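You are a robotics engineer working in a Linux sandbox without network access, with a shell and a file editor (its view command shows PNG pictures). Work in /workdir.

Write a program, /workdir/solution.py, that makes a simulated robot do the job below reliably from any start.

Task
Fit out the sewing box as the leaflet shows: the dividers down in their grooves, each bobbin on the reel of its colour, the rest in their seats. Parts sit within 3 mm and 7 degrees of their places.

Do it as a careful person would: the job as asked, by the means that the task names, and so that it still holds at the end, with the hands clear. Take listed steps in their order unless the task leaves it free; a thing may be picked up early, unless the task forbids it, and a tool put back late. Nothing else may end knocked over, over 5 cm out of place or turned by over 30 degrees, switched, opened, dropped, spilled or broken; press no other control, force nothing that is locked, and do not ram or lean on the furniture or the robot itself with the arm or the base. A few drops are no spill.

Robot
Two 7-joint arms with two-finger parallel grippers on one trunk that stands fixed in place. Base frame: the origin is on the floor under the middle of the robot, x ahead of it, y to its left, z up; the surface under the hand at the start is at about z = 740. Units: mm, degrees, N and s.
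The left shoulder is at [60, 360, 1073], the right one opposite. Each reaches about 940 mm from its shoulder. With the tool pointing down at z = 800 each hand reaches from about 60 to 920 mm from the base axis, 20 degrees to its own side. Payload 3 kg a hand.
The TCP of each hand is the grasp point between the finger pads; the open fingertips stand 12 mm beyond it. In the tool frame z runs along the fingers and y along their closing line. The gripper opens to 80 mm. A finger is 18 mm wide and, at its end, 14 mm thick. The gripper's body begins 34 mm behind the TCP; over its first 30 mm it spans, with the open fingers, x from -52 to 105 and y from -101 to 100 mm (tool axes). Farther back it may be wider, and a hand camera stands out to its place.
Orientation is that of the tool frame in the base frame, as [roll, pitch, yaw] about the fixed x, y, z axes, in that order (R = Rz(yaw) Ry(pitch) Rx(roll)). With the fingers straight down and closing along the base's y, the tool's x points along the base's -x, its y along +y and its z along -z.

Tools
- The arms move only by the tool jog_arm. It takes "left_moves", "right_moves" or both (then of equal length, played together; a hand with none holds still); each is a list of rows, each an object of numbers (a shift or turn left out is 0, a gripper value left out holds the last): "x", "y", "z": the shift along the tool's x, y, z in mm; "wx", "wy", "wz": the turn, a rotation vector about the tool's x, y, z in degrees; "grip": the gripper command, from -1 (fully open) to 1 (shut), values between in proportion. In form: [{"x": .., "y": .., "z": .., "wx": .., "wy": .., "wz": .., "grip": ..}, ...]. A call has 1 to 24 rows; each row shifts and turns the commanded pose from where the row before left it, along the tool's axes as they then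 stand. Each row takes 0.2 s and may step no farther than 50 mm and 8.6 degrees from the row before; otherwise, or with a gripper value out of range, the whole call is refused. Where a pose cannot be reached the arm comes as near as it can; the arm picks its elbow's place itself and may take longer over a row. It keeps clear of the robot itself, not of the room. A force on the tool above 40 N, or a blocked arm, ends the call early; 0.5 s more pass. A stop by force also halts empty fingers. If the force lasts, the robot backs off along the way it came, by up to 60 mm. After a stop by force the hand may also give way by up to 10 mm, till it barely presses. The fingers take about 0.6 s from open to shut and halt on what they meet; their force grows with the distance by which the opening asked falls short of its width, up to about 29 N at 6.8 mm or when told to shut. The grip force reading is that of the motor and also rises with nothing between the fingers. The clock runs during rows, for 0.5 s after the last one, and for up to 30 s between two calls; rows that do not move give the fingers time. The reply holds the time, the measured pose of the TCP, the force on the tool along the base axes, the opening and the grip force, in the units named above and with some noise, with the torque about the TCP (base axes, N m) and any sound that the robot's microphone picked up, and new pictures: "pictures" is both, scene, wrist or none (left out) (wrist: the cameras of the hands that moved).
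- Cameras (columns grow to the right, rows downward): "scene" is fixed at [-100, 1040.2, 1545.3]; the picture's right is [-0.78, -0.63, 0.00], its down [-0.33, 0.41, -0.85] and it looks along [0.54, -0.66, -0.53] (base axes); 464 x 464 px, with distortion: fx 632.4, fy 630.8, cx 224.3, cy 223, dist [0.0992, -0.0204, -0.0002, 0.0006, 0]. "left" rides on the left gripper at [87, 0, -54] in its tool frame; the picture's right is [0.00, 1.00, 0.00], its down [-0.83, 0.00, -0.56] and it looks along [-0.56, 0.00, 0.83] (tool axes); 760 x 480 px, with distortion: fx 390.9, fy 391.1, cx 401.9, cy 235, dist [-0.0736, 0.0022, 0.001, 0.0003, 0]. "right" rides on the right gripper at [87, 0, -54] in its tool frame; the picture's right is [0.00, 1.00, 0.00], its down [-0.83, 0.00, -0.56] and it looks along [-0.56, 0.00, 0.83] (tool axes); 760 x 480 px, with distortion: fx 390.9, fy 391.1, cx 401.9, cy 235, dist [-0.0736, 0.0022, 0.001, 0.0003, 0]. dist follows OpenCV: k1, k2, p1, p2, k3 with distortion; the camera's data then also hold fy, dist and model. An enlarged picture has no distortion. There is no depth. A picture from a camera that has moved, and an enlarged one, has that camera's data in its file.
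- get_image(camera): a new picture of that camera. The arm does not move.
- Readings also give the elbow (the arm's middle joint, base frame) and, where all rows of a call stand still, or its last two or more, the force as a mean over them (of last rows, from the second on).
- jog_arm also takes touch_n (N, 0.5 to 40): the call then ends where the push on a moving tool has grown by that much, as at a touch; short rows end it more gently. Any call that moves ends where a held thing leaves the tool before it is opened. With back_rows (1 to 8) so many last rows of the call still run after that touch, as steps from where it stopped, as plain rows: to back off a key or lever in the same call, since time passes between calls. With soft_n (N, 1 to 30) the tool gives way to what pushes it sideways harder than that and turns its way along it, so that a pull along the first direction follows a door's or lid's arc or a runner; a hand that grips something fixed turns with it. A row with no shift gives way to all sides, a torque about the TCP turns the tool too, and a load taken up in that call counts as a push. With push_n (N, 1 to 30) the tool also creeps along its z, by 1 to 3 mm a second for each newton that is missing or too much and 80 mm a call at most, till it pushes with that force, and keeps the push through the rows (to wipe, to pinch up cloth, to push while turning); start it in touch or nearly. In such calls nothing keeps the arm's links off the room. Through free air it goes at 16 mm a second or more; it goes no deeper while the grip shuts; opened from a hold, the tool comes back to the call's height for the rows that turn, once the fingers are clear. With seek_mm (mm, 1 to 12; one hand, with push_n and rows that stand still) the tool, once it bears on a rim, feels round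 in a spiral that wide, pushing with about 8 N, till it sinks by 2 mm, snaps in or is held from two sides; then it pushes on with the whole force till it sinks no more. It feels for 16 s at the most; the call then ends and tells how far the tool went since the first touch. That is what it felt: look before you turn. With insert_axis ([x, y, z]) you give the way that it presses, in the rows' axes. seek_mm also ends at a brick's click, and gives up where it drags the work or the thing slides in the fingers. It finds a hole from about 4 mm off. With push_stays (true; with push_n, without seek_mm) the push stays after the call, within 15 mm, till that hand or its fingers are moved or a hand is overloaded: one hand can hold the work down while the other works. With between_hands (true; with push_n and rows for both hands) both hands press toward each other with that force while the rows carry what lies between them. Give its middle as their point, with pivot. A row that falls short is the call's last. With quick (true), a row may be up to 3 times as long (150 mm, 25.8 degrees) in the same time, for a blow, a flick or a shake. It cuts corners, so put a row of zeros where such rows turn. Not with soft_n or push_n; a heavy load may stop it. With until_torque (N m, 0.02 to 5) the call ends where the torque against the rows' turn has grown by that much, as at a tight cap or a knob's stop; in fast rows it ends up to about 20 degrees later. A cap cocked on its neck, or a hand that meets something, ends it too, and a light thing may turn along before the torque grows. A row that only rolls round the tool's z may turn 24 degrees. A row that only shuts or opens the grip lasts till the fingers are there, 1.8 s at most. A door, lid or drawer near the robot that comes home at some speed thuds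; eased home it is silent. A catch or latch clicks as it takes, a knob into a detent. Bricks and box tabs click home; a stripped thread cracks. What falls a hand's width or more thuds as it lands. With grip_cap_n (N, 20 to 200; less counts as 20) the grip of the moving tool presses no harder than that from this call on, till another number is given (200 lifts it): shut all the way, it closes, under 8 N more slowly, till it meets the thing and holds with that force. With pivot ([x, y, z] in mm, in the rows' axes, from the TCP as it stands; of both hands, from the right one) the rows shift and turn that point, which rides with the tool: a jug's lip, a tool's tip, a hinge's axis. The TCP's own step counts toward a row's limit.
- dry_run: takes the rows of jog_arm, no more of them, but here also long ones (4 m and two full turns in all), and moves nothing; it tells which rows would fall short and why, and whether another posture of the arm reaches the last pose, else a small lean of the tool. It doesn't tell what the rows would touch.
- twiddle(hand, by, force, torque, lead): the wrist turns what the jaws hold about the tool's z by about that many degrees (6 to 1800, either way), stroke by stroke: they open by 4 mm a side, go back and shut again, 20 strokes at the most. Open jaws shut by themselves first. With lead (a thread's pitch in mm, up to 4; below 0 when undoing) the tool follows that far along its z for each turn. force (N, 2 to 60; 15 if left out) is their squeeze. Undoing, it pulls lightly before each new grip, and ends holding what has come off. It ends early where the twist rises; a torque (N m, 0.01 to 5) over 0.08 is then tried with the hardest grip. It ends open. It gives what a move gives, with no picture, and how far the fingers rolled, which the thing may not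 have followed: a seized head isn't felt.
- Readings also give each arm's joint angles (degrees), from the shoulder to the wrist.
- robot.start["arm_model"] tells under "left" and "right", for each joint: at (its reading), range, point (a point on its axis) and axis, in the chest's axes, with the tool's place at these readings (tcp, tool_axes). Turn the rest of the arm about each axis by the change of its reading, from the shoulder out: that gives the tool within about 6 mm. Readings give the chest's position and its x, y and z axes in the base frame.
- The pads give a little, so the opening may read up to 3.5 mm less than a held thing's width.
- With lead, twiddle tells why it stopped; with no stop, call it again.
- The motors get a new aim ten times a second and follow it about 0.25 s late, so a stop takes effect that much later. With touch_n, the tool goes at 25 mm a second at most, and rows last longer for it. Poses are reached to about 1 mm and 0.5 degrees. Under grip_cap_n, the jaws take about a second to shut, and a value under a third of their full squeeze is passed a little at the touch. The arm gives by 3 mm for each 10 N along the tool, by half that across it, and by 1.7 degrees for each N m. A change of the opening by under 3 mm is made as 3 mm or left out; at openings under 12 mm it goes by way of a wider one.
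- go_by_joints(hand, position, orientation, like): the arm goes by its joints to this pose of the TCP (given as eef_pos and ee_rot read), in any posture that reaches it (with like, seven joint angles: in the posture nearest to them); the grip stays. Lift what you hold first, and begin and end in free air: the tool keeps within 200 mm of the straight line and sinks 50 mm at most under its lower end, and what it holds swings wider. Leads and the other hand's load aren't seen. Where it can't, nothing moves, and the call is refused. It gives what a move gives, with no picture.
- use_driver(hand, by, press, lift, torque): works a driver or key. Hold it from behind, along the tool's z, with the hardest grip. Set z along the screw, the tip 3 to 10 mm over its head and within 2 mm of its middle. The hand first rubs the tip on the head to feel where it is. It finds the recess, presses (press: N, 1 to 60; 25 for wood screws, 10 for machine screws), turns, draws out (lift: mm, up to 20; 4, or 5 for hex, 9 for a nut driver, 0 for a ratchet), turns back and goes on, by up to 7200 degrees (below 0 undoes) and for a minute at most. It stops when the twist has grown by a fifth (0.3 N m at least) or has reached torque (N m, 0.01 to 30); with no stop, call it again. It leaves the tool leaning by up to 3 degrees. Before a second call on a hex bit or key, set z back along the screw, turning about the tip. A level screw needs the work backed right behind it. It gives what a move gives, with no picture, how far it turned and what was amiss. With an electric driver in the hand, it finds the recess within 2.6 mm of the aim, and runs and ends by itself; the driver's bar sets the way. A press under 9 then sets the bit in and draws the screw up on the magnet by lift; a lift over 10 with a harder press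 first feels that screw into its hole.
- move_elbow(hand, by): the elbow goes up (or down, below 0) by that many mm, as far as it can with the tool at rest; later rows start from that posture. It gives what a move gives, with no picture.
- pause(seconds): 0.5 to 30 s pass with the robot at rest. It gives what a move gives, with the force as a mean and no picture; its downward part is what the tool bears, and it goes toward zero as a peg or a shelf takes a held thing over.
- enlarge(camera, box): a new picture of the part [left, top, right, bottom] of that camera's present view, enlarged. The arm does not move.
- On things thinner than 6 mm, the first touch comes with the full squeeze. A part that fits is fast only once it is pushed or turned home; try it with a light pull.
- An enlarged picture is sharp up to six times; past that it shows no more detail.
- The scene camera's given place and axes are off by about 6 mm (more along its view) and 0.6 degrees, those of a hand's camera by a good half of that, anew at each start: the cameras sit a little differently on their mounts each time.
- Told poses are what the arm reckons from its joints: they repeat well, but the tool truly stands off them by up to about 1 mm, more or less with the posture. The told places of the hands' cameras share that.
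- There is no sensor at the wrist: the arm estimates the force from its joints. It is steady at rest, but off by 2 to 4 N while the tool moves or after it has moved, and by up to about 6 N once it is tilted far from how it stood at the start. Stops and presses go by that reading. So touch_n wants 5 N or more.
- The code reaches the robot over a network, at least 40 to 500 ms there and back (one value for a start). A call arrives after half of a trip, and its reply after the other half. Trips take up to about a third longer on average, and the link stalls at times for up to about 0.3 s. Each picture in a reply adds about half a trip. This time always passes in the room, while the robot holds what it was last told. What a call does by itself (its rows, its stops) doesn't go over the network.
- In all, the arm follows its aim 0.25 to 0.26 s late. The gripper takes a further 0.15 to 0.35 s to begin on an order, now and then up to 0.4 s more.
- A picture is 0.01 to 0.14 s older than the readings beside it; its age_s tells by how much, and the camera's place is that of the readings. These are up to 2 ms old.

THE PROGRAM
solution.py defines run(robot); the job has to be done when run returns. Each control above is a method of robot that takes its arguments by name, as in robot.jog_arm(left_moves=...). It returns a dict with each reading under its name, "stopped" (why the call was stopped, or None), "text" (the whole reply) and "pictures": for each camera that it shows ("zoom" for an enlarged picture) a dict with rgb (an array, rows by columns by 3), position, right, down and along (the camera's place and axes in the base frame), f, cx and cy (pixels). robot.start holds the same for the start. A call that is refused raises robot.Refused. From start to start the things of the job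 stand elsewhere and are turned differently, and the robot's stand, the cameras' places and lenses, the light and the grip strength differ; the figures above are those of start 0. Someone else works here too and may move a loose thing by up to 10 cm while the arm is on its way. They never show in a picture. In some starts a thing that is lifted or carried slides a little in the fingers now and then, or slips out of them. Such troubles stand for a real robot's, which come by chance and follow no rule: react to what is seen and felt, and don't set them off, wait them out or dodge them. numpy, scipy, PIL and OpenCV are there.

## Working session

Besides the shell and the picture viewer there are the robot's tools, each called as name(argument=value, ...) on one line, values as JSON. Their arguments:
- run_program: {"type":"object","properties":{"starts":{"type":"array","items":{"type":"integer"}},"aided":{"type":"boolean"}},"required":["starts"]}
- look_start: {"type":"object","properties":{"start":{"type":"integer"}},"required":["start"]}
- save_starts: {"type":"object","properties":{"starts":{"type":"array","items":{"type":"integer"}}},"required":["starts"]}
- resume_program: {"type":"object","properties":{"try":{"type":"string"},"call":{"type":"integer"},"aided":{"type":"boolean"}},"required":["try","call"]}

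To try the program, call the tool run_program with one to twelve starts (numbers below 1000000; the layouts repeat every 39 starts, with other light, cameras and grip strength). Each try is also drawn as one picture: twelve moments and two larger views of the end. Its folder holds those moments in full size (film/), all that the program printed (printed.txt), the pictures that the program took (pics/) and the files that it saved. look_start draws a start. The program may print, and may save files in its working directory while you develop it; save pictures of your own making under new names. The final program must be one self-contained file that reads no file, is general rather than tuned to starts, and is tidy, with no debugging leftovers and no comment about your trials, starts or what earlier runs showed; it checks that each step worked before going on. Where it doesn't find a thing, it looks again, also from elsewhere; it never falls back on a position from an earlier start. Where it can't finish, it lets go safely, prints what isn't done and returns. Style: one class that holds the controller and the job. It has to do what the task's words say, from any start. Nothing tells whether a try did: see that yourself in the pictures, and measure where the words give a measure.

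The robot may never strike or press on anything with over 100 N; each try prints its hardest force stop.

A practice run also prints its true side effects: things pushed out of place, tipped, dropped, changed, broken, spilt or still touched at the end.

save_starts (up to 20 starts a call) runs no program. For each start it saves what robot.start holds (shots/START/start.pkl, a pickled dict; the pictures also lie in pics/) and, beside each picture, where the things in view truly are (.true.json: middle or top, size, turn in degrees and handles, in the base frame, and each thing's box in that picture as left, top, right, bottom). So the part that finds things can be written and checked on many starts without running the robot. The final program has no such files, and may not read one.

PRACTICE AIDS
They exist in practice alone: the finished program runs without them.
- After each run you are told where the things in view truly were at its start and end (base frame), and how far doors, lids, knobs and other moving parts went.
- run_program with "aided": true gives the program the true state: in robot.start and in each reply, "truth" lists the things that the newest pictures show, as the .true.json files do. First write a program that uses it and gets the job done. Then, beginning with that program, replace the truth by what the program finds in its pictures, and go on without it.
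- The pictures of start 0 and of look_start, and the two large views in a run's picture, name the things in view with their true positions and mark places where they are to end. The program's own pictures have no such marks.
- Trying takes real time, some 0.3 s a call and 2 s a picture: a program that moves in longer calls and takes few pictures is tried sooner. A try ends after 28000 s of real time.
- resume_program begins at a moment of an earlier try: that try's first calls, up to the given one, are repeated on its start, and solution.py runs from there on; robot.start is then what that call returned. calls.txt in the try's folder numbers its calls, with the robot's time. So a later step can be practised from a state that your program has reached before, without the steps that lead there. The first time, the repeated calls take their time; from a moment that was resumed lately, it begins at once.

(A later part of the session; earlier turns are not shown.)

```bash
cd /workdir && cat src/d_job.py
```

```text
    # ---------------------------------------------------------------- looking around

    def overview(self, shift=0):
        spots = {"left": ((490, 150, 20), (530, 450, 20), (780, 450, 30), (780, 150, 30)),
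                 "right": ((520, -280, 20), (490, -40, 20), (780, -40, 30), (780, -280, 30))}
        views = []
        for hand in spots:
            for x, y, slant in spots[hand]:
                target = np.array([x - shift, y + shift, TABLE])
                views.append(self.look(hand, self.view_pose(hand, target, 420, 0, 34 - slant), opening=80))
        return views

    def look_round(self, spot, distance, hand=None):
        hand = hand or min(SHOULDER, key=lambda hand: np.linalg.norm(SHOULDER[hand] - spot))
        turns = (70, 0, -70) if hand == "left" else (-70, 0, 70)
        return [self.look_at(hand, np.r_[spot[:2], TABLE + 10], distance, 25, turn) for turn in turns]

    def survey(self):
        """Find the box, learn from it how the cameras sit, and then find all parts."""
        for shift in (0, 50, -50):
            views = self.overview(shift)
            self.box = self.find_box(views)
            if self.box is not None:
                break
        else:
            raise RuntimeError("the box was not found")
        self.map_table(views)
        for hand, turns in (("right", (-50, 50, 0)), ("left", (0, 85, -90))):
            close = [self.look_at(hand, self.box[:3, 3], 310, 30, turn) for turn in turns]
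            self.find_pads(close)
            self.box, _ = self.align(close, self.box_edges, self.box, (10, 10, 0.3, 0, 0, 3), (12, 8, 5, 3, 2), calibrate=True)
        self.map_table(views)
        self.find_parts(views)
        if any(part.frame is None for part in self.parts):
            self.find_parts(views + self.overview(-30))
        self.map_rack(views)

    def find_parts(self, views):
        self.find_dividers([part for part in self.parts if not part.round], views)
        for part in sorted(self.parts, key=lambda part: -part.middle[2]):
            if part.round:
                agreement, frame = self.find_round(part, self.cleared_for(part, views))
                part.frame = frame if agreement > 0.9 else None

    def search(self, part, views):
        """The part's frame in whatever stance the views show it, or None."""
        if not part.round:
            likeness, frame = self.find_fallen_divider(part, views)
            return frame if likeness > 0.45 else None
        views = self.cleared_for(part, views)
        agreement, frame = self.find_round(part, views)
        if agreement < 1.55:
            fallen = self.find_fallen_round(part, views)
            if fallen[0] > agreement + 0.1:
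                agreement, frame = fallen
        return frame if agreement > 0.9 else None

    def find_again(self, part, attempt):
        """Look round the part's last place and, failing that, over the whole table, until the
        part is seen from near by. Returns whether it turns out to sit in its place."""
        self.find_box_again("left")
        searched_all = False
        for look in range(5):
            if part.frame is None and not searched_all:
                part.frame, searched_all = self.search(part, self.overview(20 * (attempt % 3))), True
            if part.frame is None:
                break
            spot = self.carry(part.frame, part.middle)
            part.frame = self.search(part, self.look_round(spot, 340 if look == 0 else 250 if part.round else 300))
            if look and part.frame is not None and np.linalg.norm((self.carry(part.frame, part.middle) - spot)[:2]) < 70:
                break
        else:
            part.frame = None
        seat = self.box @ part.seat
        if part.frame is None or np.linalg.norm((part.frame - seat)[:3, 3]) < 8:
            if self.sits(part, self.look_round(seat[:3, 3], 290)):
                return True
        if part.frame is None:
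            raise RuntimeError("it was not found")
        return False

    def pinpoint(self, part, view):
        """The part's frame from a close view."""
        frame = part.frame
        if part.round:
            likeness, frame = self.climb(part, frame, [view], (3, 3, 0, 0, 0, 0))
            frame, met = self.align([view], self.part_edges(part), frame, (2, 2, 0, 0, 0, 0), (4, 2))
            if likeness > 0.45 and met > (0.6 if part.either_way else 0.4):
                return frame
        else:
            axes = self.frame(0, (self.heading(frame[:, 0]), 0, 0))[:3, :3]
            for aside, turn in product((0, 7, -7), (0, 4, -4)):
                start = self.nudged(frame, np.r_[0, aside, 0, 0, 0, turn], axes)
                fitted, met = self.align([view], self.part_edges(part), start, (5, 3, 0, 0, 0, 2), (12, 8, 4, 2), axes)
                if met > 0.6:
                    return fitted
        raise RuntimeError("it is not where it was")

    def check_box(self, views, frame=None):
        """Measure the box's place anew, starting from the frame or from where it was."""
        spread = (1, 1, 0, 0, 0, 0.3) if frame is None else (3, 3, 0, 0, 0, 1)
        frame, met = self.align(views, self.box_edges, self.box if frame is None else frame, spread, (8, 4, 2))
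        if met > 0.25:
            self.box = frame
            for part in self.parts:
                if part.done:
                    part.frame = self.box @ part.seat
        return met > 0.25

    def find_box_again(self, hand):
        """Look round the box and find it afresh, for it may have been pushed."""
        views = self.look_round(self.box[:3, 3], 360, hand)
        frame = self.find_box(views)
        if frame is not None and frame[:3, 0] @ self.box[:3, 0] < 0:
            frame = frame @ self.frame(0, (180, 0, 0))
        if not self.check_box(views, frame):
            raise RuntimeError("the box is not where it was")

    def check_held(self, view):
        """Measure how the held part lies in the tool."""
        part, axes, edges = self.held.part, view.tool[:3, :3], self.part_edges(self.held.part)
        frame = view.tool @ self.held.grasp
        if part.round:
            frame, met = self.align([view], edges, frame, (1, 0.5, 0.5, 0.3, 0.5, 0), (6, 4, 2), axes)
        else:
            frame = self.align([view], edges, frame, (0, 1, 0, 0, 0, 0.5), (9, 6, 3), axes)[0]
            frame = self.slide_to_marks(part, view, frame)
            frame, met = self.align([view], edges, frame, (0.5, 0.5, 0, 0, 0, 0.3), (3, 2), axes)
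        if met > 0.4 or not part.round:
            self.held.grasp = np.linalg.inv(view.tool) @ frame

    def sits(self, part, views):
        """Whether the views show the part's outline and colours in its place."""
        seat = self.box @ part.seat
        frame, met = self.align(views, self.part_edges(part), seat, (1, 1, 0, 0, 0, 0), (4, 2))
        return met + self.likeness(part, frame, views) > 0.7 and np.linalg.norm(frame - seat) < 2.5

    def inspect(self):
        """Look the box over once more; what isn't seen in its place gets a closer look."""
        views = self.look_round(self.box[:3, 3], 340, "left")
        for part in self.parts:
            if part.done and not self.sits(part, views):
                part.done = self.sits(part, self.look_round(part.frame[:3, 3], 290))

    # ---------------------------------------------------------------- handling

    def pick(self, part, planner):
        """Take the part after a close look, in the way that the planner gives."""
        for _ in range(3):
            plan = planner(part)
            if plan is None:
                raise RuntimeError("no hand can get at it")
            hand, pose, grasp = plan
            opening = self.opening_for(part, grasp)
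            if part.round:
                view = self.look(hand, self.raised(pose, max(60, part.hold + 15)), opening=opening)
            else:
                back = np.r_[self.carry(self.tool(pose), (part.length / 2 - 60, 0, -120)), pose[3:]]
                view = self.look(hand, self.drawn_in(hand, back), opening=60)
            before, part.frame = part.frame, self.pinpoint(part, view)
            if np.linalg.norm(part.frame - before) < 4:
                break
        self.take(part, hand, self.pose_for(part, grasp, part.frame, pose[3]), opening)

    def take(self, part, hand, pose, opening, short=3):
        """Come down to the pose, shut the fingers on the part and lift it. If the other hand
        holds the part, that hand lets go and draws back. The way down may end so much short."""
        above = self.raised(pose, 45)
        self.travel(hand, above, opening=opening)
        near = self.raised(pose, 5)
        if not self.jog(hand, self.between(above, near, 5) + self.between(near, pose, 1.3) + [pose], touch_n=8):
            self.feel(hand, pose, 1.3, 12)
        if self.measured(hand)[2] > pose[2] + short:
            raise RuntimeError("the fingers met something on the way down")
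        width = self.grip(hand, 0)
        grasp = self.squared(part, np.linalg.inv(self.tool(self.measured(hand))) @ part.frame, width)
        if self.read["stopped"] or width < 0.6 or abs(width + 1 - np.ptp(self.carry(grasp, part.hull)[:, 1])) > 6:
            raise RuntimeError("the fingers did not get hold of it")
        giver, self.held = self.held, SimpleNamespace(part=part, hand=hand, grasp=grasp, width=width, ready=False)
        if giver:
            self.grip(giver.hand, giver.width + 16)
            self.go(giver.hand, np.r_[self.carry(self.tool(self.aim[giver.hand]), -120 * UP), self.aim[giver.hand][3:]])
        self.go(hand, above)

    def squared(self, part, grasp, width):
        """The grasp after the pads have centred the part and turned it square to them."""
        axis = grasp[:3, 2 if part.round or width > 12 else 1]
        square = axis * ((1, 0, 1) if part.round and abs(axis[1]) < 0.7 else (0, 1, 0))
        turn = Rotation.align_vectors([square], [axis])[0].as_rotvec(degrees=True)
        grasp = self.nudged(grasp, np.r_[0, 0, 0, turn], pivot=np.linalg.inv(grasp)[:3, 3])
        grasp[1, 3] -= self.carry(grasp, part.middle)[1]
        return grasp

    def release(self, frame):
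        """Let go of the held part where the frame is."""
        held, self.held = self.held, None
        held.part.frame = frame
        self.grip(held.hand, max(held.width + 7, 12))

    def set_down(self):
        """Put the held part on a bare spot of the table. The hand leans only above that spot."""
        part, hand = self.held.part, self.held.hand
        pose, frame = self.plan_rest()
        above = self.raised(pose, 110)
        self.travel(hand, self.level_pose(hand, above))
        self.go(hand, above, self.raised(pose, 25))
        self.feel(hand, self.raised(pose, -8), 1.5, 7)
        self.release(self.frame(np.r_[self.carry(frame, part.middle)[:2], TABLE]) if part.round else frame)
        self.go(hand, above, self.level_pose(hand, above))

    def drag(self, hand, pose, shift):
        self.travel(hand, self.raised(pose, 30), opening=0)
        self.feel(hand, self.raised(pose, -4), 1.5, 7)
        if self.aim[hand][2] > pose[2] + 5:
            raise RuntimeError("the fingers met something on the way down")
        self.jog(hand, [self.raised(self.aim[hand], -2)], pressing=True)
        self.feel(hand, self.aim[hand] + np.r_[shift, 0, 0, 0], 4, 15)
        self.go(hand, self.raised(self.measured(hand), 50))

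    def pass_over(self, part):
        """Take a flat divider with the right hand, turn it upright and give it to the left."""
        self.pick(part, lambda part: self.plan_flat(part, part.frame))
        place = (self.frame(HANDOVER) @ np.linalg.inv(self.held.grasp))[:3, 3]
        self.travel("right", np.r_[place, 0, 0, 0])
        self.go("right", np.r_[place, 0, 0, 90])
        part.frame = self.held_frame()
        self.pick(part, self.plan_passing)

    def fetch(self, part):
        """Get the part into a hand as it is to go into the box. A fallen part may first have to
        be righted, or laid where it can be taken; then no hand holds it yet."""
        middle = self.carry(part.frame, part.middle)
        flat = not part.round and middle[2] < TABLE + 5.5
        if flat:
            along = part.frame[:3, 0] * np.sign(np.cross(part.frame[:3, 0], part.frame[:3, 2])[2])
            part.frame = self.frame(np.r_[middle[:2], TABLE + 2], (self.heading(along), 0, -90)) @ self.frame(-part.middle)
        if self.tilt(part.frame) < (6 if part.round else 25) and self.plan_standing(part):
            self.pick(part, self.plan_standing)
            self.held.ready = True
        elif flat and self.plan_flat(part, part.frame):
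            self.pass_over(part)
            self.held.ready = True
        elif plan := self.plan_rescue(part):
            self.take(part, *plan, short=6)
        else:
            self.drag(*self.plan_drag(part))

    def square_up(self):
        """Stand the held divider on the box's rim. That turns it level between the fingers and
        tells how low it hangs; if it has slid up or down, the fingers take hold anew."""
        part, hand = self.held.part, self.held.hand
        self.held.grasp[:3, :3] = np.rint(self.held.grasp[:3, :3])
        self.held.grasp[:, 3] = self.plain_grasp(part)[:, 3]
        options = []
        for side in (1, -1):
            across = side * np.abs(part.seat[:2, 1]) * np.add(BOX_OUTER, BOX_INNER) / 2
            rim = self.box @ self.frame(np.r_[across, BOX_TOP], self.angles(part.seat))
            gap, pose = self.plan(hand, part, self.held.grasp, rim, 12, 4)
            if gap > 0:
                options.append((min(gap, 8) - np.linalg.norm((pose - self.aim[hand])[:3]) / 500, pose))
        if not options:
            return
        pose = max(options, key=lambda option: option[0])[1]
        self.travel(hand, self.raised(pose, 30))
        if not self.feel(hand, self.raised(pose, -16), 2, 12):
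            raise RuntimeError("it did not come to stand on the rim")
        if abs(self.measured(hand)[2] - pose[2]) > 2:
            held, self.held = self.held, None
            self.grip(hand, 12)
            self.jog(hand, [pose, pose])
            self.held = held
            self.grip(hand, 0)
        self.held.grasp[2, 3] += self.measured(hand)[2] - pose[2]

    def line_up(self, pose, tolerance):
        """Go to the pose, and try again until the arm comes to rest near enough to it."""
        part, hand = self.held.part, self.held.hand
        lever = 0 if part.round else part.length / 2
        self.travel(hand, pose)
        for _ in range(6):
            error = self.measured(hand) - pose
            if np.linalg.norm(error[:2]) + lever * abs(np.radians(error[3])) < tolerance:
                break
            self.go(hand, self.raised(pose, 4), pose)

    def insert(self, depth):
        """Lower the held part from above its seat. Returns how high over it the part stops."""
        part, hand = self.held.part, self.held.hand
        mouth = self.aim[hand]
        if part.round:
            entered, near, beyond = (self.raised(mouth, -by) for by in (min(9, depth - 3), depth - 3, depth + 4))
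            poses = self.between(mouth, entered, 1.5) + self.between(entered, near, 5) + self.between(near, beyond, 1.5)
            self.jog(hand, poses, touch_n=7)
        else:
            self.work_in(hand, mouth)
            self.feel(hand, self.raised(mouth, -depth - 4), 2, 8)
        return (self.held_frame() - self.box @ part.seat)[2, 3]

    def work_in(self, hand, mouth):
        """Lower a divider with a small circling motion that sweeps a little lengthwise, so that
        each end finds its groove."""
        along, across = self.tool(mouth)[:3, :2].T
        poses = [self.raised(mouth, -2)]
        for row, share in enumerate(np.linspace(0, 1, 43)):
            angle, size = np.radians(60 * row), min(0.5 + 2 * share, 1, 3.5 - 3 * share)
            ahead = 0.6 * size * np.cos(angle) + 1.6 * np.sin(2 * np.pi * share)
            shift = ahead * along + 1.2 * size * np.sin(angle) * across
            poses.append(self.raised(mouth, -3 - 4.5 * share) + np.r_[shift, 0, 0, 0])
        self.jog(hand, poses + [self.raised(mouth, -8)], pressing=True)

    def press_home(self, part, hand):
        """Press on a divider with the shut fingertips. Returns whether it is right down."""
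        pose = self.aim[hand].copy()
        pose[2] = part.frame[2, 3] + DIVIDER_HEIGHT + FINGERTIP
        self.go(hand, self.raised(pose, 15))
        self.grip(hand, 0)
        self.feel(hand, self.raised(pose, -8), 1.5, 12)
        return self.measured(hand)[2] < pose[2] + 2

    def seat(self):
        """Bring the held part into its seat. Returns False if this hold will not do. A divider
        that sticks deep in its grooves counts as in, for pulling on it could lift the box."""
        part, hand = self.held.part, self.held.hand
        depth = part.entry - part.seat[2, 3] + 3
        if not part.round:
            self.look_over_seat(depth + 42)
        for attempt in range(2 if part.round else 5):
            if attempt % 2:
                self.find_box_again(hand)
            if not part.round:
                self.square_up()
            yaw = self.look_over_seat(depth + (11 if part.round else 42))
            if yaw is None:
                return False
            self.line_up(self.raised(self.pose_for(part, self.held.grasp, self.box @ part.seat, yaw), depth), 0.8)
            if abs(self.insert(depth)) < (2 if part.round else 10):
                return True
        return False

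    def look_over_seat(self, height):
        """Hold the part so high over its seat, and measure it and the box from there. Returns
        the yaw in which it can go in, or None."""
        part, hand = self.held.part, self.held.hand
        gap, pose = self.plan(hand, part, self.held.grasp, self.box @ part.seat, (part.width, part.width + 5), 4)
        if gap < 0:
            return None
        view = self.look(hand, self.raised(pose, height))
        self.check_held(view)
        if not self.check_box([view]):
            self.find_box_again(hand)
        return pose[3]

    def leave(self):
        """Let go of the part in its seat. Returns whether it is felt and seen to sit there."""
        part, hand = self.held.part, self.held.hand
        above = self.raised(self.aim[hand], 60)
        self.release(self.box @ part.seat)
        down = part.round or self.press_home(part, hand)
        view = self.look(hand, above, opening=None if part.round else 20)
        return down and self.sits(part, [view])

    # ---------------------------------------------------------------- the job

    def fit(self, part):
        """Work at one part until it is seen to sit in its place. Returns whether it does."""
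        known = part.frame is not None
        for attempt in range(16):
            try:
                if not self.held:
                    self.untwist()
                    if not known and self.find_again(part, attempt):
                        return True
                    known = False
                    self.fetch(part)
                if self.held and self.held.ready and self.seat():
                    if self.leave():
                        return True
                elif self.held:
                    stood = part.round and self.held.ready
                    self.set_down()
                    known = stood
            except self.troubles as trouble:
                print(f"{part.name}: {trouble}")
                self.back_off()
        return False

    def back_off(self):
        """Rise from wherever a hand has been stopped; empty fingers open a little first."""
        for hand in SHOULDER:
            with suppress(*self.troubles):
                if self.aim[hand][2] < TABLE + 140:
                    self.mishaps[hand].append(self.aim[hand])
                    if not self.load(hand):
                        self.grip(hand, max(self.read[hand + "_width"] + 6, 12))
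                    self.jog(hand, self.between(self.aim[hand], self.raised(self.aim[hand], 70), 20))
                if self.aim[hand][4] > 48:
                    self.jog(hand, self.between(self.aim[hand], self.level_pose(hand, self.aim[hand])))

    def run(self):
        try:
            self.survey()
            for part in self.parts:
                part.done = self.fit(part)
                if not part.done:
                    break
                part.frame = self.box @ part.seat
            if self.held:
                self.set_down()
            self.inspect()
        except self.troubles as trouble:
            print(trouble)
            self.back_off()
        missing = [part.name for part in self.parts if not part.done]
        print("Not done: " + ", ".join(missing) if missing else "The box is fitted out.")


def run(robot):
    SewingBoxJob(robot).run()
```

```bash
cd /workdir && cat src/b_see.py
```

```text
    # ---------------------------------------------------------------- pictures

    @staticmethod
    def make_palette():
        """The nearest colour's label for each point of a grid over the log colour ratios."""
        grid = np.moveaxis(np.mgrid[-128:128, -128:128], 0, -1) / 64
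        gaps = []
        for start, end in np.array(list(COLOURS.values())):
            share = np.clip((grid - start) @ (end - start) / np.sum((end - start) ** 2), 0, 1)
            gaps.append(np.linalg.norm(grid - start - share[..., None] * (end - start), axis=-1))
        return np.argmin(gaps, axis=0).astype(np.uint8)

    @staticmethod
    def camera_frame(picture):
        left, _, right = np.linalg.svd(np.array([picture[k] for k in ("right", "down", "along")]).T)
        out = np.eye(4)
        out[:3, :3], out[:3, 3] = left @ right, picture["position"]
        return out

    def make_view(self, hand, picture):
        """A hand camera's picture with the tool's frame and a colour label for each pixel."""
        tool = self.camera_frame(picture) @ np.linalg.inv(self.told_mount[hand])
        tool[:3, 3] = self.read[hand + "_eef_pos"]
        rgb = picture["rgb"].astype(np.float32)
        view = SimpleNamespace(hand=hand, tool=tool, opening=self.read[hand + "_width"],
                               image=cv2.GaussianBlur(rgb, (0, 0), 0.6),
                               focal=np.array([picture["f"], picture.get("fy", picture["f"])]),
                               centre=np.array([picture["cx"], picture["cy"]]),
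                               dist=np.array(picture.get("dist", np.zeros(5)), float))
        logs = np.log(cv2.GaussianBlur(rgb, (0, 0), 1.0) + 4)
        ratios = logs[..., ::2] - logs[..., 1:2]
        spots = np.array(list(product(range(300, 850, 10), range(-380, 550, 10), [TABLE])))
        pixels = self.project(view, spots[self.visible(view, spots)])
        seen = self.sample(ratios, pixels)
        known = self.table_colour[hand] if hand in self.table_colour else np.median(seen, axis=0)
        bare = np.linalg.norm(seen - known, axis=1) < 0.09
        self.table_colour[hand] = np.median(seen[bare], axis=0) if bare.sum() > 300 else known
        tint = ratios - self.table_colour[hand]
        cell = np.clip(np.rint(tint * 64) + 128, 0, 255).astype(int)
        view.labels = self.palette[cell[..., 0], cell[..., 1]]
        if bare.any():
            shaded = logs[..., 1] < np.median(self.sample(logs[..., 1], pixels[bare]))
            faint = (view.labels == LABEL["blue"]) & (np.linalg.norm(tint, axis=-1) < 0.15)
            view.labels[shaded & faint] = LABEL["table"]
        return view

    def camera(self, view):
        return view.tool @ self.mount[view.hand]

    def project(self, view, points):
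        camera = self.camera(view)
        local = (points - camera[:3, 3]) @ camera[:3, :3]
        x, y = np.moveaxis(local[..., :2] / np.maximum(local[..., 2:], 1), -1, 0)
        k1, k2, p1, p2, k3 = view.dist
        r2 = np.minimum(x * x + y * y, 3)
        gain = 1 + r2 * (k1 + r2 * (k2 + r2 * k3))
        bent = (x * gain + 2 * p1 * x * y + p2 * (r2 + 2 * x * x),
                y * gain + 2 * p2 * x * y + p1 * (r2 + 2 * y * y))
        return np.stack(bent, -1) * view.focal + view.centre

    def on_level(self, view, pixel, z):
        """Where the pixel's ray meets the height z."""
        flat = cv2.undistortPoints(((pixel - view.centre) / view.focal).reshape(1, 1, 2), np.eye(3), view.dist)
        camera = self.camera(view)
        ray = camera[:3, :3] @ np.r_[flat.ravel(), 1]
        return camera[:3, 3] + ray * (z - camera[2, 3]) / min(ray[2], -1e-3)

    def visible(self, view, points):
        """Which points lie in the picture and not behind a finger."""
        pixels = self.project(view, points)
        inside = np.all((pixels > 4) & (pixels < np.array(view.image.shape[1::-1]) - 5), axis=-1)
        eye = self.mount[view.hand][:3, 3]
        ray = (points - view.tool[:3, 3]) @ view.tool[:3, :3] - eye
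        ahead = np.maximum(-ray[..., 0], 1e-6)
        low = eye[2] + ray[..., 2] * (eye[0] - 9) / ahead < 15
        aside = np.abs(eye[1] + ray[..., 1] * np.minimum(1, (eye[0] + 9) / ahead)) > view.opening / 2 - 0.5
        return inside & ~(low & aside)

    @staticmethod
    def sample(image, pixels):
        index = np.clip(np.rint(pixels).astype(int), 0, np.array(image.shape[1::-1]) - 1)
        return image[index[..., 1], index[..., 0]]

    def top_view(self, views, z, colours, fewest=1):
        """A map of the level z: in what share of the views each cell shows one of the colours."""
        cells = self.map_cells(z)
        hits, looks = np.zeros((2, *cells.shape[:2]), np.float32)
        for view in views:
            seen = self.visible(view, cells)
            labels = self.sample(view.labels, self.project(view, cells))
            hits += seen & np.isin(labels, [LABEL[colour] for colour in colours])
            looks += seen
        return hits / np.maximum(looks, fewest)

    @staticmethod
    def map_cells(z):
        x, y = np.meshgrid(*map(np.arange, MAP_LOW, MAP_HIGH, (MAP_STEP,) * 2), indexing="ij")
        return np.stack([x, y, np.full_like(x, z)], -1)

    def footprint(self, frame, half):
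        return np.all(np.abs(self.carry(np.linalg.inv(frame), self.map_cells(TABLE))[..., :2]) < half, axis=-1)

    def best_match(self, layers, z):
        """The level frame whose patches score best. A layer is (map, patches); a patch is
        a weight and the half sizes of two rectangles about the origin, between which it lies."""
        span = np.arange(-66, 67) * MAP_STEP
        best = (-np.inf, None)
        for yaw in np.arange(0, 180, 1.5):
            own = np.abs(np.stack(np.meshgrid(span, span, indexing="ij"), -1) @ self.frame(0, (yaw, 0, 0))[:2, :2])
            score = 0
            for image, patches in layers:
                kernel = 0
                for weight, outer, inner in patches:
                    patch = np.all(own < outer, -1) & ~np.all(own < inner, -1)
                    kernel = kernel + weight * patch / patch.sum()
                score = score + cv2.filter2D(image, -1, kernel, borderType=cv2.BORDER_CONSTANT)
            cell = np.unravel_index(np.argmax(score), score.shape)
            if score[cell] > best[0]:
                best = (score[cell], self.frame(np.r_[MAP_LOW + np.array(cell) * MAP_STEP, z], (yaw, 0, 0)))
        return best

    # ---------------------------------------------------------------- fitting edges

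    @staticmethod
    def line(start, end, contrast, spacing=7):
        """Edge points as rows of place, direction and the change of colour across the edge."""
        start, end = np.array(start, float), np.array(end, float)
        length = np.linalg.norm(end - start)
        share = np.linspace(0, 1, max(int(length / spacing), 5) + 2)[1:-1, None]
        rest = np.tile(np.r_[(end - start) / length, contrast], (len(share), 1))
        return np.c_[start + share * (end - start), rest]

    def edge_normals(self, view, points, directions):
        pixels = self.project(view, points)
        along = self.project(view, points + 0.05 * directions) - pixels
        along /= np.linalg.norm(along, axis=1, keepdims=True) + 1e-12
        return pixels, along, np.c_[-along[:, 1], along[:, 0]]

    def match_edges(self, view, frame, edges, reach):
        """Look for each edge within so many pixels; an edge without a given change of colour
        takes the one between both ends of its search. Returns points, pixels, normals, hits."""
        edges = edges[self.visible(view, self.carry(frame, edges[:, :3]))]
        if not len(edges):
            return edges[:, :3], edges[:, :2], edges[:, :2], np.zeros(0, bool)
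        pixels, along, normals = self.edge_normals(view, self.carry(frame, edges[:, :3]),
                                                   edges[:, 3:6] @ frame[:3, :3].T)
        offsets = np.arange(-reach - 1, reach + 1.1, 0.5)
        colours = 0
        for aside in (-1.5, 0, 1.5):
            spots = (pixels + aside * along)[:, None] + normals[:, None] * offsets[:, None]
            colours += cv2.remap(view.image, spots.astype(np.float32), None, cv2.INTER_LINEAR,
                                 borderMode=cv2.BORDER_REPLICATE) / 3
        change = colours[:, -1] - colours[:, 0]
        change -= 0.6 * change.mean(axis=1, keepdims=True)
        change /= np.linalg.norm(change, axis=1, keepdims=True) + 1e-6
        contrast = np.where(edges[:, 6:].any(axis=1, keepdims=True), edges[:, 6:], change)
        slope = np.einsum("ijk,ik->ij", colours[:, 2:] - colours[:, :-2], contrast)
        peak = np.argmax(slope[:, 1:-1], axis=1) + 1
        before, top, after = (slope[np.arange(len(peak)), peak + k] for k in (-1, 0, 1))
        shift = offsets[peak + 1] + 0.25 * (before - after) / np.minimum(before - 2 * top + after, -1e-6)
        hits = (top >= np.maximum(before, after)) & (top > 2)
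        return edges[:, :3], pixels + normals * np.where(hits, shift, 0)[:, None], normals, hits

    def align(self, views, edges_of, frame, spread, reaches, axes=np.eye(3), calibrate=False):
        """Move the frame, by about the spread along and about the axes, until its edges lie on
        those in the views. With calibrate, the camera's mount moves too and the finger pads
        count as edges. Returns the frame and the share of its edges that were met."""
        hand = views[0].hand
        mount = self.mount[hand]
        spread = np.r_[spread, calibrate * np.array([6, 6, 6, 1, 1, 1])].astype(float)
        free = np.flatnonzero(spread)
        step = np.zeros(12)

        def apply(step):
            self.mount[hand] = self.nudged(mount, step[6:])
            return self.nudged(frame, step[:6], axes)

        def misses(step):
            moved = apply(step)
            return np.concatenate([
                np.sum((self.project(view, self.carry(view.tool if pads else moved, points)) - pixels) * normals, 1)
                for view, pads, points, pixels, normals, _ in matches])

        for reach in reaches:
            moved = apply(step)
            matches = []
            for view in views:
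                eye = self.carry(np.linalg.inv(moved), self.camera(view)[:3, 3])
                matches.append((view, False, *self.match_edges(view, moved, edges_of(view, moved, eye), reach)))
                if calibrate:
                    wide = SimpleNamespace(**{**vars(view), "opening": np.inf})
                    matches.append((view, True, *self.match_edges(wide, view.tool, self.pad_edges(view), reach)))
            hits = np.concatenate([match[-1] for match in matches])
            for _ in range(3):
                miss = misses(step)
                slopes = np.stack([misses(step + 1e-3 * np.eye(12)[k]) - miss for k in free], 1) * 1e3
                weighted = slopes.T * hits / (1 + (4 * miss / reach) ** 2) / max(1, reach / 3)
                step[free] -= np.linalg.solve(weighted @ slopes + np.diag(spread[free] ** -2),
                                              weighted @ miss + step[free] / spread[free] ** 2)
        met = hits & (np.abs(misses(step)) < 1)
        return apply(step), met.sum() / max(len(met), 20)

    def pad_edges(self, view):
        lines = []
        for side, ends in product((1, -1), PAD_EDGES):
            ends = (np.array(ends) + [0, view.opening / 2, 0]) * [1, side, 1]
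            lines.append(self.line(*ends[::-side], (0.33, 0.33, 0.33)))
        return np.vstack(lines)

    def find_pads(self, views):
        """Shift the camera's mount to where the outlines of the dark finger pads show best."""
        shifts = np.array(list(product(range(-15, 16), repeat=3)))
        score = 0
        for view in views:
            edges, logs = self.pad_edges(view), np.log(view.image.mean(axis=2) + 4)
            _, _, normals = self.edge_normals(view, self.carry(view.tool, edges[:, :3]),
                                              edges[:, 3:6] @ view.tool[:3, :3].T)
            pixels = self.project(view, self.carry(view.tool, edges[:, :3] - shifts[:, None]))
            rise = self.sample(logs, pixels + 3 * normals) - self.sample(logs, pixels - 3 * normals)
            score += np.minimum(rise, 0.6).sum(axis=1)
        hand = views[0].hand
        self.mount[hand] = self.nudged(self.mount[hand], np.r_[shifts[np.argmax(score)], 0, 0, 0])

    def box_edges(self, view, frame, eye):
        """The box's outline, the edge of its floor and its bare pins, as seen from the eye."""
        lines = []
        for axis, sign in product((0, 1), (1, -1)):
            out = sign * np.eye(3)[axis]
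            along = np.cross(UP, out) * BOX_OUTER[1 - axis]
            outer, inner, eye_out = BOX_OUTER[axis], BOX_INNER[axis], eye @ out

            def rounded(centre, z, side):
                ray = np.array([centre - eye_out, z - eye[2]])
                ray *= side * BOX_ROUNDING / np.linalg.norm(ray)
                return out * (centre - ray[1]) + UP * (z + ray[0])

            rim = BOX_TOP - BOX_ROUNDING
            middle = rounded(outer - BOX_ROUNDING, BOX_UNDERSIDE + BOX_ROUNDING if eye_out > outer else rim, 1)
            lines.append(self.line(middle - along, middle + along, (-1, 0, 0.7)))
            middle = out * inner + UP * BOX_FLOOR if eye_out < inner else rounded(inner + BOX_ROUNDING, rim, -1)
            lines.append(self.line(middle - 0.87 * along, middle + 0.87 * along, (0.4, -1, 0)))
        taken = [part.seat[0, 3] for part in self.parts if part.done and part.entry == PIN_TOP]
        for x in set(PIN_X.values()) - set(taken):
            side = np.cross(UP, eye - (x, PIN_Y, 0))
            if np.linalg.norm(side) > 40:
                side *= PIN_RADIUS / np.linalg.norm(side)
                low, high = np.array([(x, PIN_Y, 16), (x, PIN_Y, 60)])
                lines += [self.line(low + side, high + side, (-0.8, 0, 1)),
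                          self.line(high - side, low - side, (-0.8, 0, 1))]
        return np.vstack(lines)

    def divider_edges(self, part, eye):
        """Those edges of the board that lie between a face in view and a hidden one."""
        half = np.array([part.length, DIVIDER_THICKNESS, DIVIDER_HEIGHT]) / 2
        middle = UP * half[2]
        lines = []
        for (a, b), (sign_a, sign_b) in product(((0, 1), (1, 2), (2, 0)), product((1, -1), repeat=2)):
            out_a, out_b = sign_a * np.eye(3)[a], sign_b * np.eye(3)[b]
            shows_a, shows_b = (eye - middle) @ out_a > half[a], (eye - middle) @ out_b > half[b]
            if shows_a != shows_b:
                along = np.cross(out_a, out_b) * half * (1 if shows_a else -1)
                centre = middle + (out_a + out_b) * half
                lines.append(self.line(centre - along, centre + along, (0, 0, 0), 4))
        for x, side in product((GROOVE_X, -GROOVE_X) * part.long, (1, -1)):
            if abs(eye[0] - x) > 0.3 * eye[2] > 2 * abs(eye[1]):
                lip = np.array([x + side * NOTCH_WIDTH / 2, 0, DIVIDER_HEIGHT - 1.2])
< truncated lines 267-286 >
...the view, in order round it."""
        shown = np.flatnonzero(self.coloured(part, frame))
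        pixels = self.project(view, self.carry(frame, part.points[shown]))
        pixels -= pixels.mean(axis=0)
        pixels = pixels @ np.linalg.cholesky(np.linalg.inv(pixels.T @ pixels + np.eye(2)))
        sector = np.floor(np.arctan2(-pixels[:, 1], pixels[:, 0]) * 30 / np.pi)
        order = np.lexsort((np.sum(pixels ** 2, axis=1), sector))
        return shown[order[np.r_[np.diff(sector[order]) > 0, True]]]

    def part_edges(self, part):
        def edges_of(view, frame, eye):
            if not part.round:
                return self.divider_edges(part, eye)
            points = part.points[self.outline(part, view, frame)]
            return np.c_[points, np.roll(points, -1, 0) - np.roll(points, 1, 0), np.zeros_like(points)]
        return edges_of

    # ---------------------------------------------------------------- finding things

    @staticmethod
    def coloured(part, frame):
        """Which of the part's points show their colour: steel mirrors the table, except where
        it faces upward."""
        return (part.normals @ frame[2, :3] > 0.6 * np.linalg.norm(part.normals, axis=1)) | (not part.steel)

    def facing(self, part, view, frame):
        """How much of the view each of the part's points takes up with its colour."""
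        eye = self.carry(np.linalg.inv(frame), self.camera(view)[:3, 3])
        return np.maximum(np.sum(part.normals * (eye - part.points), axis=1), 0) * self.coloured(part, frame)

    def likeness(self, part, frame, views):
        """Near 1 where the views show the part's colours within its outline and not around it."""
        total = weight = 0
        points = self.carry(frame, part.points)
        for view in views:
            area = self.facing(part, view, frame)[::5]
            seen = area * self.visible(view, points[::5]) / (area.sum() + 1e-9)
            if seen.sum() < 0.3:
                continue
            right = self.sample(view.labels, self.project(view, points[::5])) == part.labels[::5]
            rim = self.outline(part, view, frame)
            pixels, _, normals = self.edge_normals(view, points[rim], points[np.roll(rim, -1)] - points[np.roll(rim, 1)])
            band = pixels + normals * np.array([2.5, 5])[:, None, None]
            spilt = (self.sample(view.labels, band) == part.labels[rim]) & self.visible(view, points[rim])
            total += seen @ right - seen.sum() * spilt.mean()
            weight += seen.sum()
        return total / max(weight, 0.8)

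    def climb(self, part, frame, views, steps, axes=np.eye(3)):
        """Shift and turn the frame by ever smaller steps as long as the likeness grows."""
        best = self.likeness(part, frame, views)
        moves = [sign * row for row in np.diag(steps) if row.any() for sign in (1, -1)]
        for size in (1, 0.5, 0.25):
            for _ in range(8):
                trials = [self.nudged(frame, size * move, axes, part.middle) for move in moves]
                scores = [self.likeness(part, trial, views) for trial in trials]
                if max(scores) <= best:
                    break
                best, frame = max(scores), trials[np.argmax(scores)]
        return best, frame

    def guesses(self, part, view, stances):
        """Frames in the given stances that would put the part on a blob of its colour."""
        mask = cv2.morphologyEx((view.labels == part.colour).astype(np.uint8), cv2.MORPH_OPEN, np.ones((3, 3)))
        _, _, stats, centres = cv2.connectedComponentsWithStats(mask)
        own = part.labels == part.colour
        for centre, stance in product(centres[1:][stats[1:, cv2.CC_STAT_AREA] > 25], stances):
            frame = stance.copy()
            middle = self.carry(frame, part.points[own].mean(axis=0))
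            for _ in range(2):
                frame[:2, 3] += (self.on_level(view, centre, middle[2]) - middle)[:2]
                area = self.facing(part, view, frame) * own + 1e-9
                middle = self.carry(frame, area @ part.points / area.sum())
            if abs(frame[1, 3]) < 520 and self.sample(self.table.T, (frame[:2, 3] - MAP_LOW) / MAP_STEP):
                yield frame

    def best_guesses(self, part, scored, views, steps):
        """Improve the best few of the scored frames; returns them with their likeness, best first."""
        chosen = []
        for score, frame in sorted(scored, key=lambda item: -item[0]):
            if score > 0.15 and len(chosen) < 6 and all(np.abs(frame - other).max() > 0.9 and (
                    np.linalg.norm(frame - other) > 10 or frame[:3, 2] @ other[:3, 2] < 0.5) for other in chosen):
                chosen.append(frame)
        return sorted((self.climb(part, frame, views, steps) for frame in chosen), key=lambda item: -item[0])

    def refine(self, part, frame, views, steps):
        """Fit the frame by colours, then by edges. Returns how well both agree, up to 2, and the frame."""
        frame = self.climb(part, frame, views, steps)[1]
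        frame, met = self.align(views, self.part_edges(part), frame, steps, (4, 3, 2))
        return met + self.likeness(part, frame, views), frame

    def cleared_for(self, part, views):
        """The views with that blanked out which shares the part's colour: bigger parts, and the
        box's floor, which is much duller than steel."""
        views = [SimpleNamespace(**{**vars(view), "labels": view.labels.copy()}) for view in views]
        for view in views:
            for other in self.parts:
                if other.frame is not None and other.middle[2] > part.middle[2] and part.colour in other.labels:
                    view.labels[self.covered(view, self.carry(other.frame, other.hull))] = LABEL["table"]
            corners = self.carry(self.box, list(product((140, -140), (85, -85), (0, BOX_TOP))))
            floor = self.covered(view, corners) & (view.labels == LABEL["pale"])
            if part.steel and floor.any():
                view.labels[floor & (view.image[..., 1] < 1.2 * np.percentile(view.image[floor, 1], 80))] = LABEL["table"]
        return views

    def covered(self, view, points):
        """The pixels that the convex hull of the points covers, with a margin."""
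        mask = np.zeros_like(view.labels)
        cv2.fillConvexPoly(mask, cv2.convexHull(np.rint(np.clip(self.project(view, points), -999, 1999)).astype(np.int32)), 1)
        return cv2.dilate(mask, np.ones((5, 5))) > 0

    def find_round(self, part, views):
        """The agreement and frame of a round part that stands on the table."""
        scored = [(self.likeness(part, frame, [view]), frame) for view in views
                  for frame in self.guesses(part, view, [self.frame((0, 0, TABLE))])]
        fits = [self.refine(part, frame, views, (2, 2, 0, 0, 0, 0))
                for _, frame in self.best_guesses(part, scored, views, (4, 4, 0, 0, 0, 0))[:2]]
        return max(fits, key=lambda item: item[0], default=(0, None))

    def find_fallen_round(self, part, views):
        """The agreement and frame of a round part that may lie anyhow and on anything. It more
        likely rests on an end or on its side than leans."""
        stances = []
        for angles, level in product([(0, 0, 0), (0, 180, 0), *product(range(0, 360, 45), [90], [0])], (0, 14, 30, 50)):
            stances.append(self.frame(0, angles))
            stances[-1][2, 3] = TABLE + level - self.carry(stances[-1], part.hull)[:, 2].min()
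        scored = [(self.likeness(part, frame, views), frame) for view in views for frame in self.guesses(part, view, stances)]
        fits = []
        for _, frame in self.best_guesses(part, scored, views, (3, 3, 3, 12, 12, 12))[:3]:
            agreement, frame = self.refine(part, frame, views, (2, 2, 2, 8, 8, 8))
            fits.append((agreement - 0.12, frame))
            for pitch in (0, 90, 180)[:3 - part.either_way]:
                level = self.frame(self.carry(frame, part.middle), (self.heading(frame[:, 2]), pitch, 0))
                fits.append(self.refine(part, level @ self.frame(-part.middle), views, (2, 2, 2, 0, 0, 12 * (pitch == 90))))
        fits = [fit for fit in fits if self.carry(fit[1], part.hull)[:, 2].min() > TABLE - 4]
        agreement, frame = max(fits, key=lambda item: item[0], default=(0, None))
        if frame is not None and part.either_way and self.tilt(frame) > 90:
            frame = self.turned(part, frame, (180, 0, 0))
        return agreement, frame

    def find_dividers(self, parts, views):
        """Find dividers that stand on edge by the streaks of their top edges."""
        top = TABLE + RACK_SLOT + DIVIDER_HEIGHT
        streaks = self.top_view(views, top - 3, ["wood"]) ** 2 * self.inland() * ~self.footprint(self.box, BOX_OUTER)
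        for part in parts:
            half = part.length / 2
            patches = ((1, (half, 2), (0, 0)), (-0.6, (half, 16), (999, 7)), (-0.4, (half + 25, 2), (half + 5, 999)))
            score, frame = self.best_match([(streaks, patches)], top - DIVIDER_HEIGHT)
            part.frame = frame if score > 0.3 else None
            streaks[self.footprint(frame, (half + 10, 10))] = 0

    def find_fallen_divider(self, part, views):
        """The likeness and frame of a divider that may lie anyhow. It is sought where all views
        agree on wood; its notches tell its top from its foot."""
        levels = TABLE + np.arange(2, 82, 5)
        solid = np.array([self.top_view(views, z, ["wood"], 2.5) for z in levels]) ** 3
        for other in self.parts:
            if not other.round and other is not part and other.frame is not None:
                solid[levels < other.frame[2, 3] + DIVIDER_HEIGHT + 12] *= ~self.footprint(other.frame, (other.length / 2 + 6, 8))
        half = part.length / 2
        patches = ((0.7, (half, 2), (0, 0)), (0.3, (half, 12), (0, 0)), (-0.3, (half + 25, 4), (half + 5, 999)))
        _, level = self.best_match([(solid.max(axis=0) * self.inland(), patches)], 0)
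        line = np.linspace(-half, half, 40)[:, None] * [1, 0, 0]

        def filled(frame):
            points = self.carry(frame, line)
            cells = np.rint(np.c_[(points[:, 2] - levels[0]) / 5, (points[:, :2] - MAP_LOW) / MAP_STEP]).astype(int)
            return np.sum(solid[tuple(np.clip(cells, 0, np.array(solid.shape) - 1).T)] * (cells[:, 0] >= 0))

        axis = max((level @ self.frame(UP * z, (0, pitch, 0)) for z in levels for pitch in range(-30, 31, 2)), key=filled)
        starts = [axis @ self.frame(0, (0, 0, roll)) for roll in (0, 45, 90, 135)] + [level @ self.frame(UP * levels[0], (0, 0, 90))]
        fits = []
        for frame in starts:
            frame = frame @ self.frame(-part.middle)
            for reaches in ((12, 8, 5), (4, 3, 2)):
                frame = self.climb(part, frame, views, (6, 4, 4, 16, 2, 2), frame[:3, :3])[1]
                frame = self.align(views, self.part_edges(part), frame, (3, 2, 2, 4, 1, 1), reaches, frame[:3, :3])[0]
            fits.append((self.likeness(part, frame, views), frame))
        score, frame = max(fits, key=lambda item: item[0])
        notches = np.array(list(product((GROOVE_X, -GROOVE_X), [0], range(16, 25)) if part.long else product([0], [0], range(2, 11))))

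        def blocked(frame):
            points = self.carry(frame, notches)
            return sum(np.sum(self.sample(view.labels, self.project(view, points)) == LABEL["wood"]) for view in views)

        flipped = self.turned(part, frame, (180, 0, 0))
        return score, min((frame, flipped), key=lambda frame: blocked(frame) - 3 * frame[2, 2])

    def find_box(self, views):
        """Find the box by its dark rim round a pale floor; its rings tell which way it faces."""
        rim = self.top_view(views, TABLE + BOX_TOP - 5, ["walnut"])
        floor = self.top_view(views, TABLE + BOX_FLOOR, ["pale"])
        score, frame = self.best_match([(rim, [(1, (142, 87), (129, 74))]), (floor, [(1, (120, 65), (0, 0))])], TABLE)
        if score < 0.7:
            return None
        frame, _ = self.align(views, self.box_edges, frame, (20, 20, 0, 0, 0, 5), (10, 6, 4))
        rings = np.vstack([self.ring(x, y, radius - 1.5 + more, top - 1) for x, y, radius, top in HOLDERS.values()
                           if radius > 20 for more in (-3, 0, 3)])

        def brass(frame):
            points = self.carry(frame, rings)
            return sum(np.sum(np.isin(self.sample(view.labels, self.project(view, points)),
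                                      (LABEL["wood"], LABEL["yellow"])) & self.visible(view, points)) for view in views)

        return max((frame, frame @ self.frame(0, (180, 0, 0))), key=brass)

    def map_table(self, views):
        """Note where the table is, and how much bare room it has at each spot."""
        bare = (self.top_view(views, TABLE, ["table"]) > 0.3) | self.footprint(self.box, np.add(BOX_OUTER, 15))
        bare = cv2.morphologyEx(bare.astype(np.uint8), cv2.MORPH_OPEN, np.ones((5, 5)))
        _, pieces, stats, _ = cv2.connectedComponentsWithStats(bare)
        bare = (pieces == 1 + np.argmax(stats[1:, cv2.CC_STAT_AREA])).astype(np.uint8)
        self.table = cv2.morphologyEx(np.pad(bare, 61), cv2.MORPH_CLOSE, np.ones((61, 61)))[61:-61, 61:-61] > 0
        self.room = MAP_STEP * cv2.distanceTransform(np.pad(bare, 1), cv2.DIST_L2, 5)[1:-1, 1:-1]
        self.map_surroundings()

    def inland(self):
        """The map of the table without its wooden edge."""
        return cv2.erode(self.table.astype(np.uint8), np.ones((13, 13)), borderValue=0) > 0

    def map_surroundings(self):
        """Outline all that lies beside and behind the table as an obstacle that rises steeply.
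        What stands at the back, such as the leaflet, has sheer sides and a wall behind it."""
        x = self.map_cells(TABLE)[..., 0]
        depth = MAP_STEP * cv2.distanceTransform((~self.table).astype(np.uint8), cv2.DIST_L2, 5)
        front = np.maximum.accumulate(x * self.table, axis=0)
        depth = np.maximum(depth, cv2.dilate((x - front) * (front > 650), np.ones((1, 5))))
        depth[x > front.max()] = np.inf
        depth[(front == 0) & self.table.any(axis=0)] = 0
        outlines = []
        for level in range(0, 300, 15):
            solid = (STEEPNESS * depth > level).astype(np.uint8)
            cells = np.vstack(cv2.findContours(solid, cv2.RETR_LIST, cv2.CHAIN_APPROX_NONE)[0])[::4, 0, ::-1]
            outlines.append(np.c_[MAP_LOW + MAP_STEP * cells, np.full(len(cells), TABLE + level)])
        self.clutter = np.vstack(outlines)

    def map_rack(self, views):
        """Note the dark wood round the dividers as a low obstacle."""
        near = [self.footprint(part.frame, (60, 22)) for part in self.parts if not part.round and part.frame is not None]
        rack = (self.top_view(views, TABLE + RACK_TOP, ["walnut"]) > 0.4) & np.any(near, axis=0)
        self.clutter = np.vstack([self.clutter, self.map_cells(TABLE + RACK_TOP)[::2, ::2][rack[::2, ::2]]])
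```

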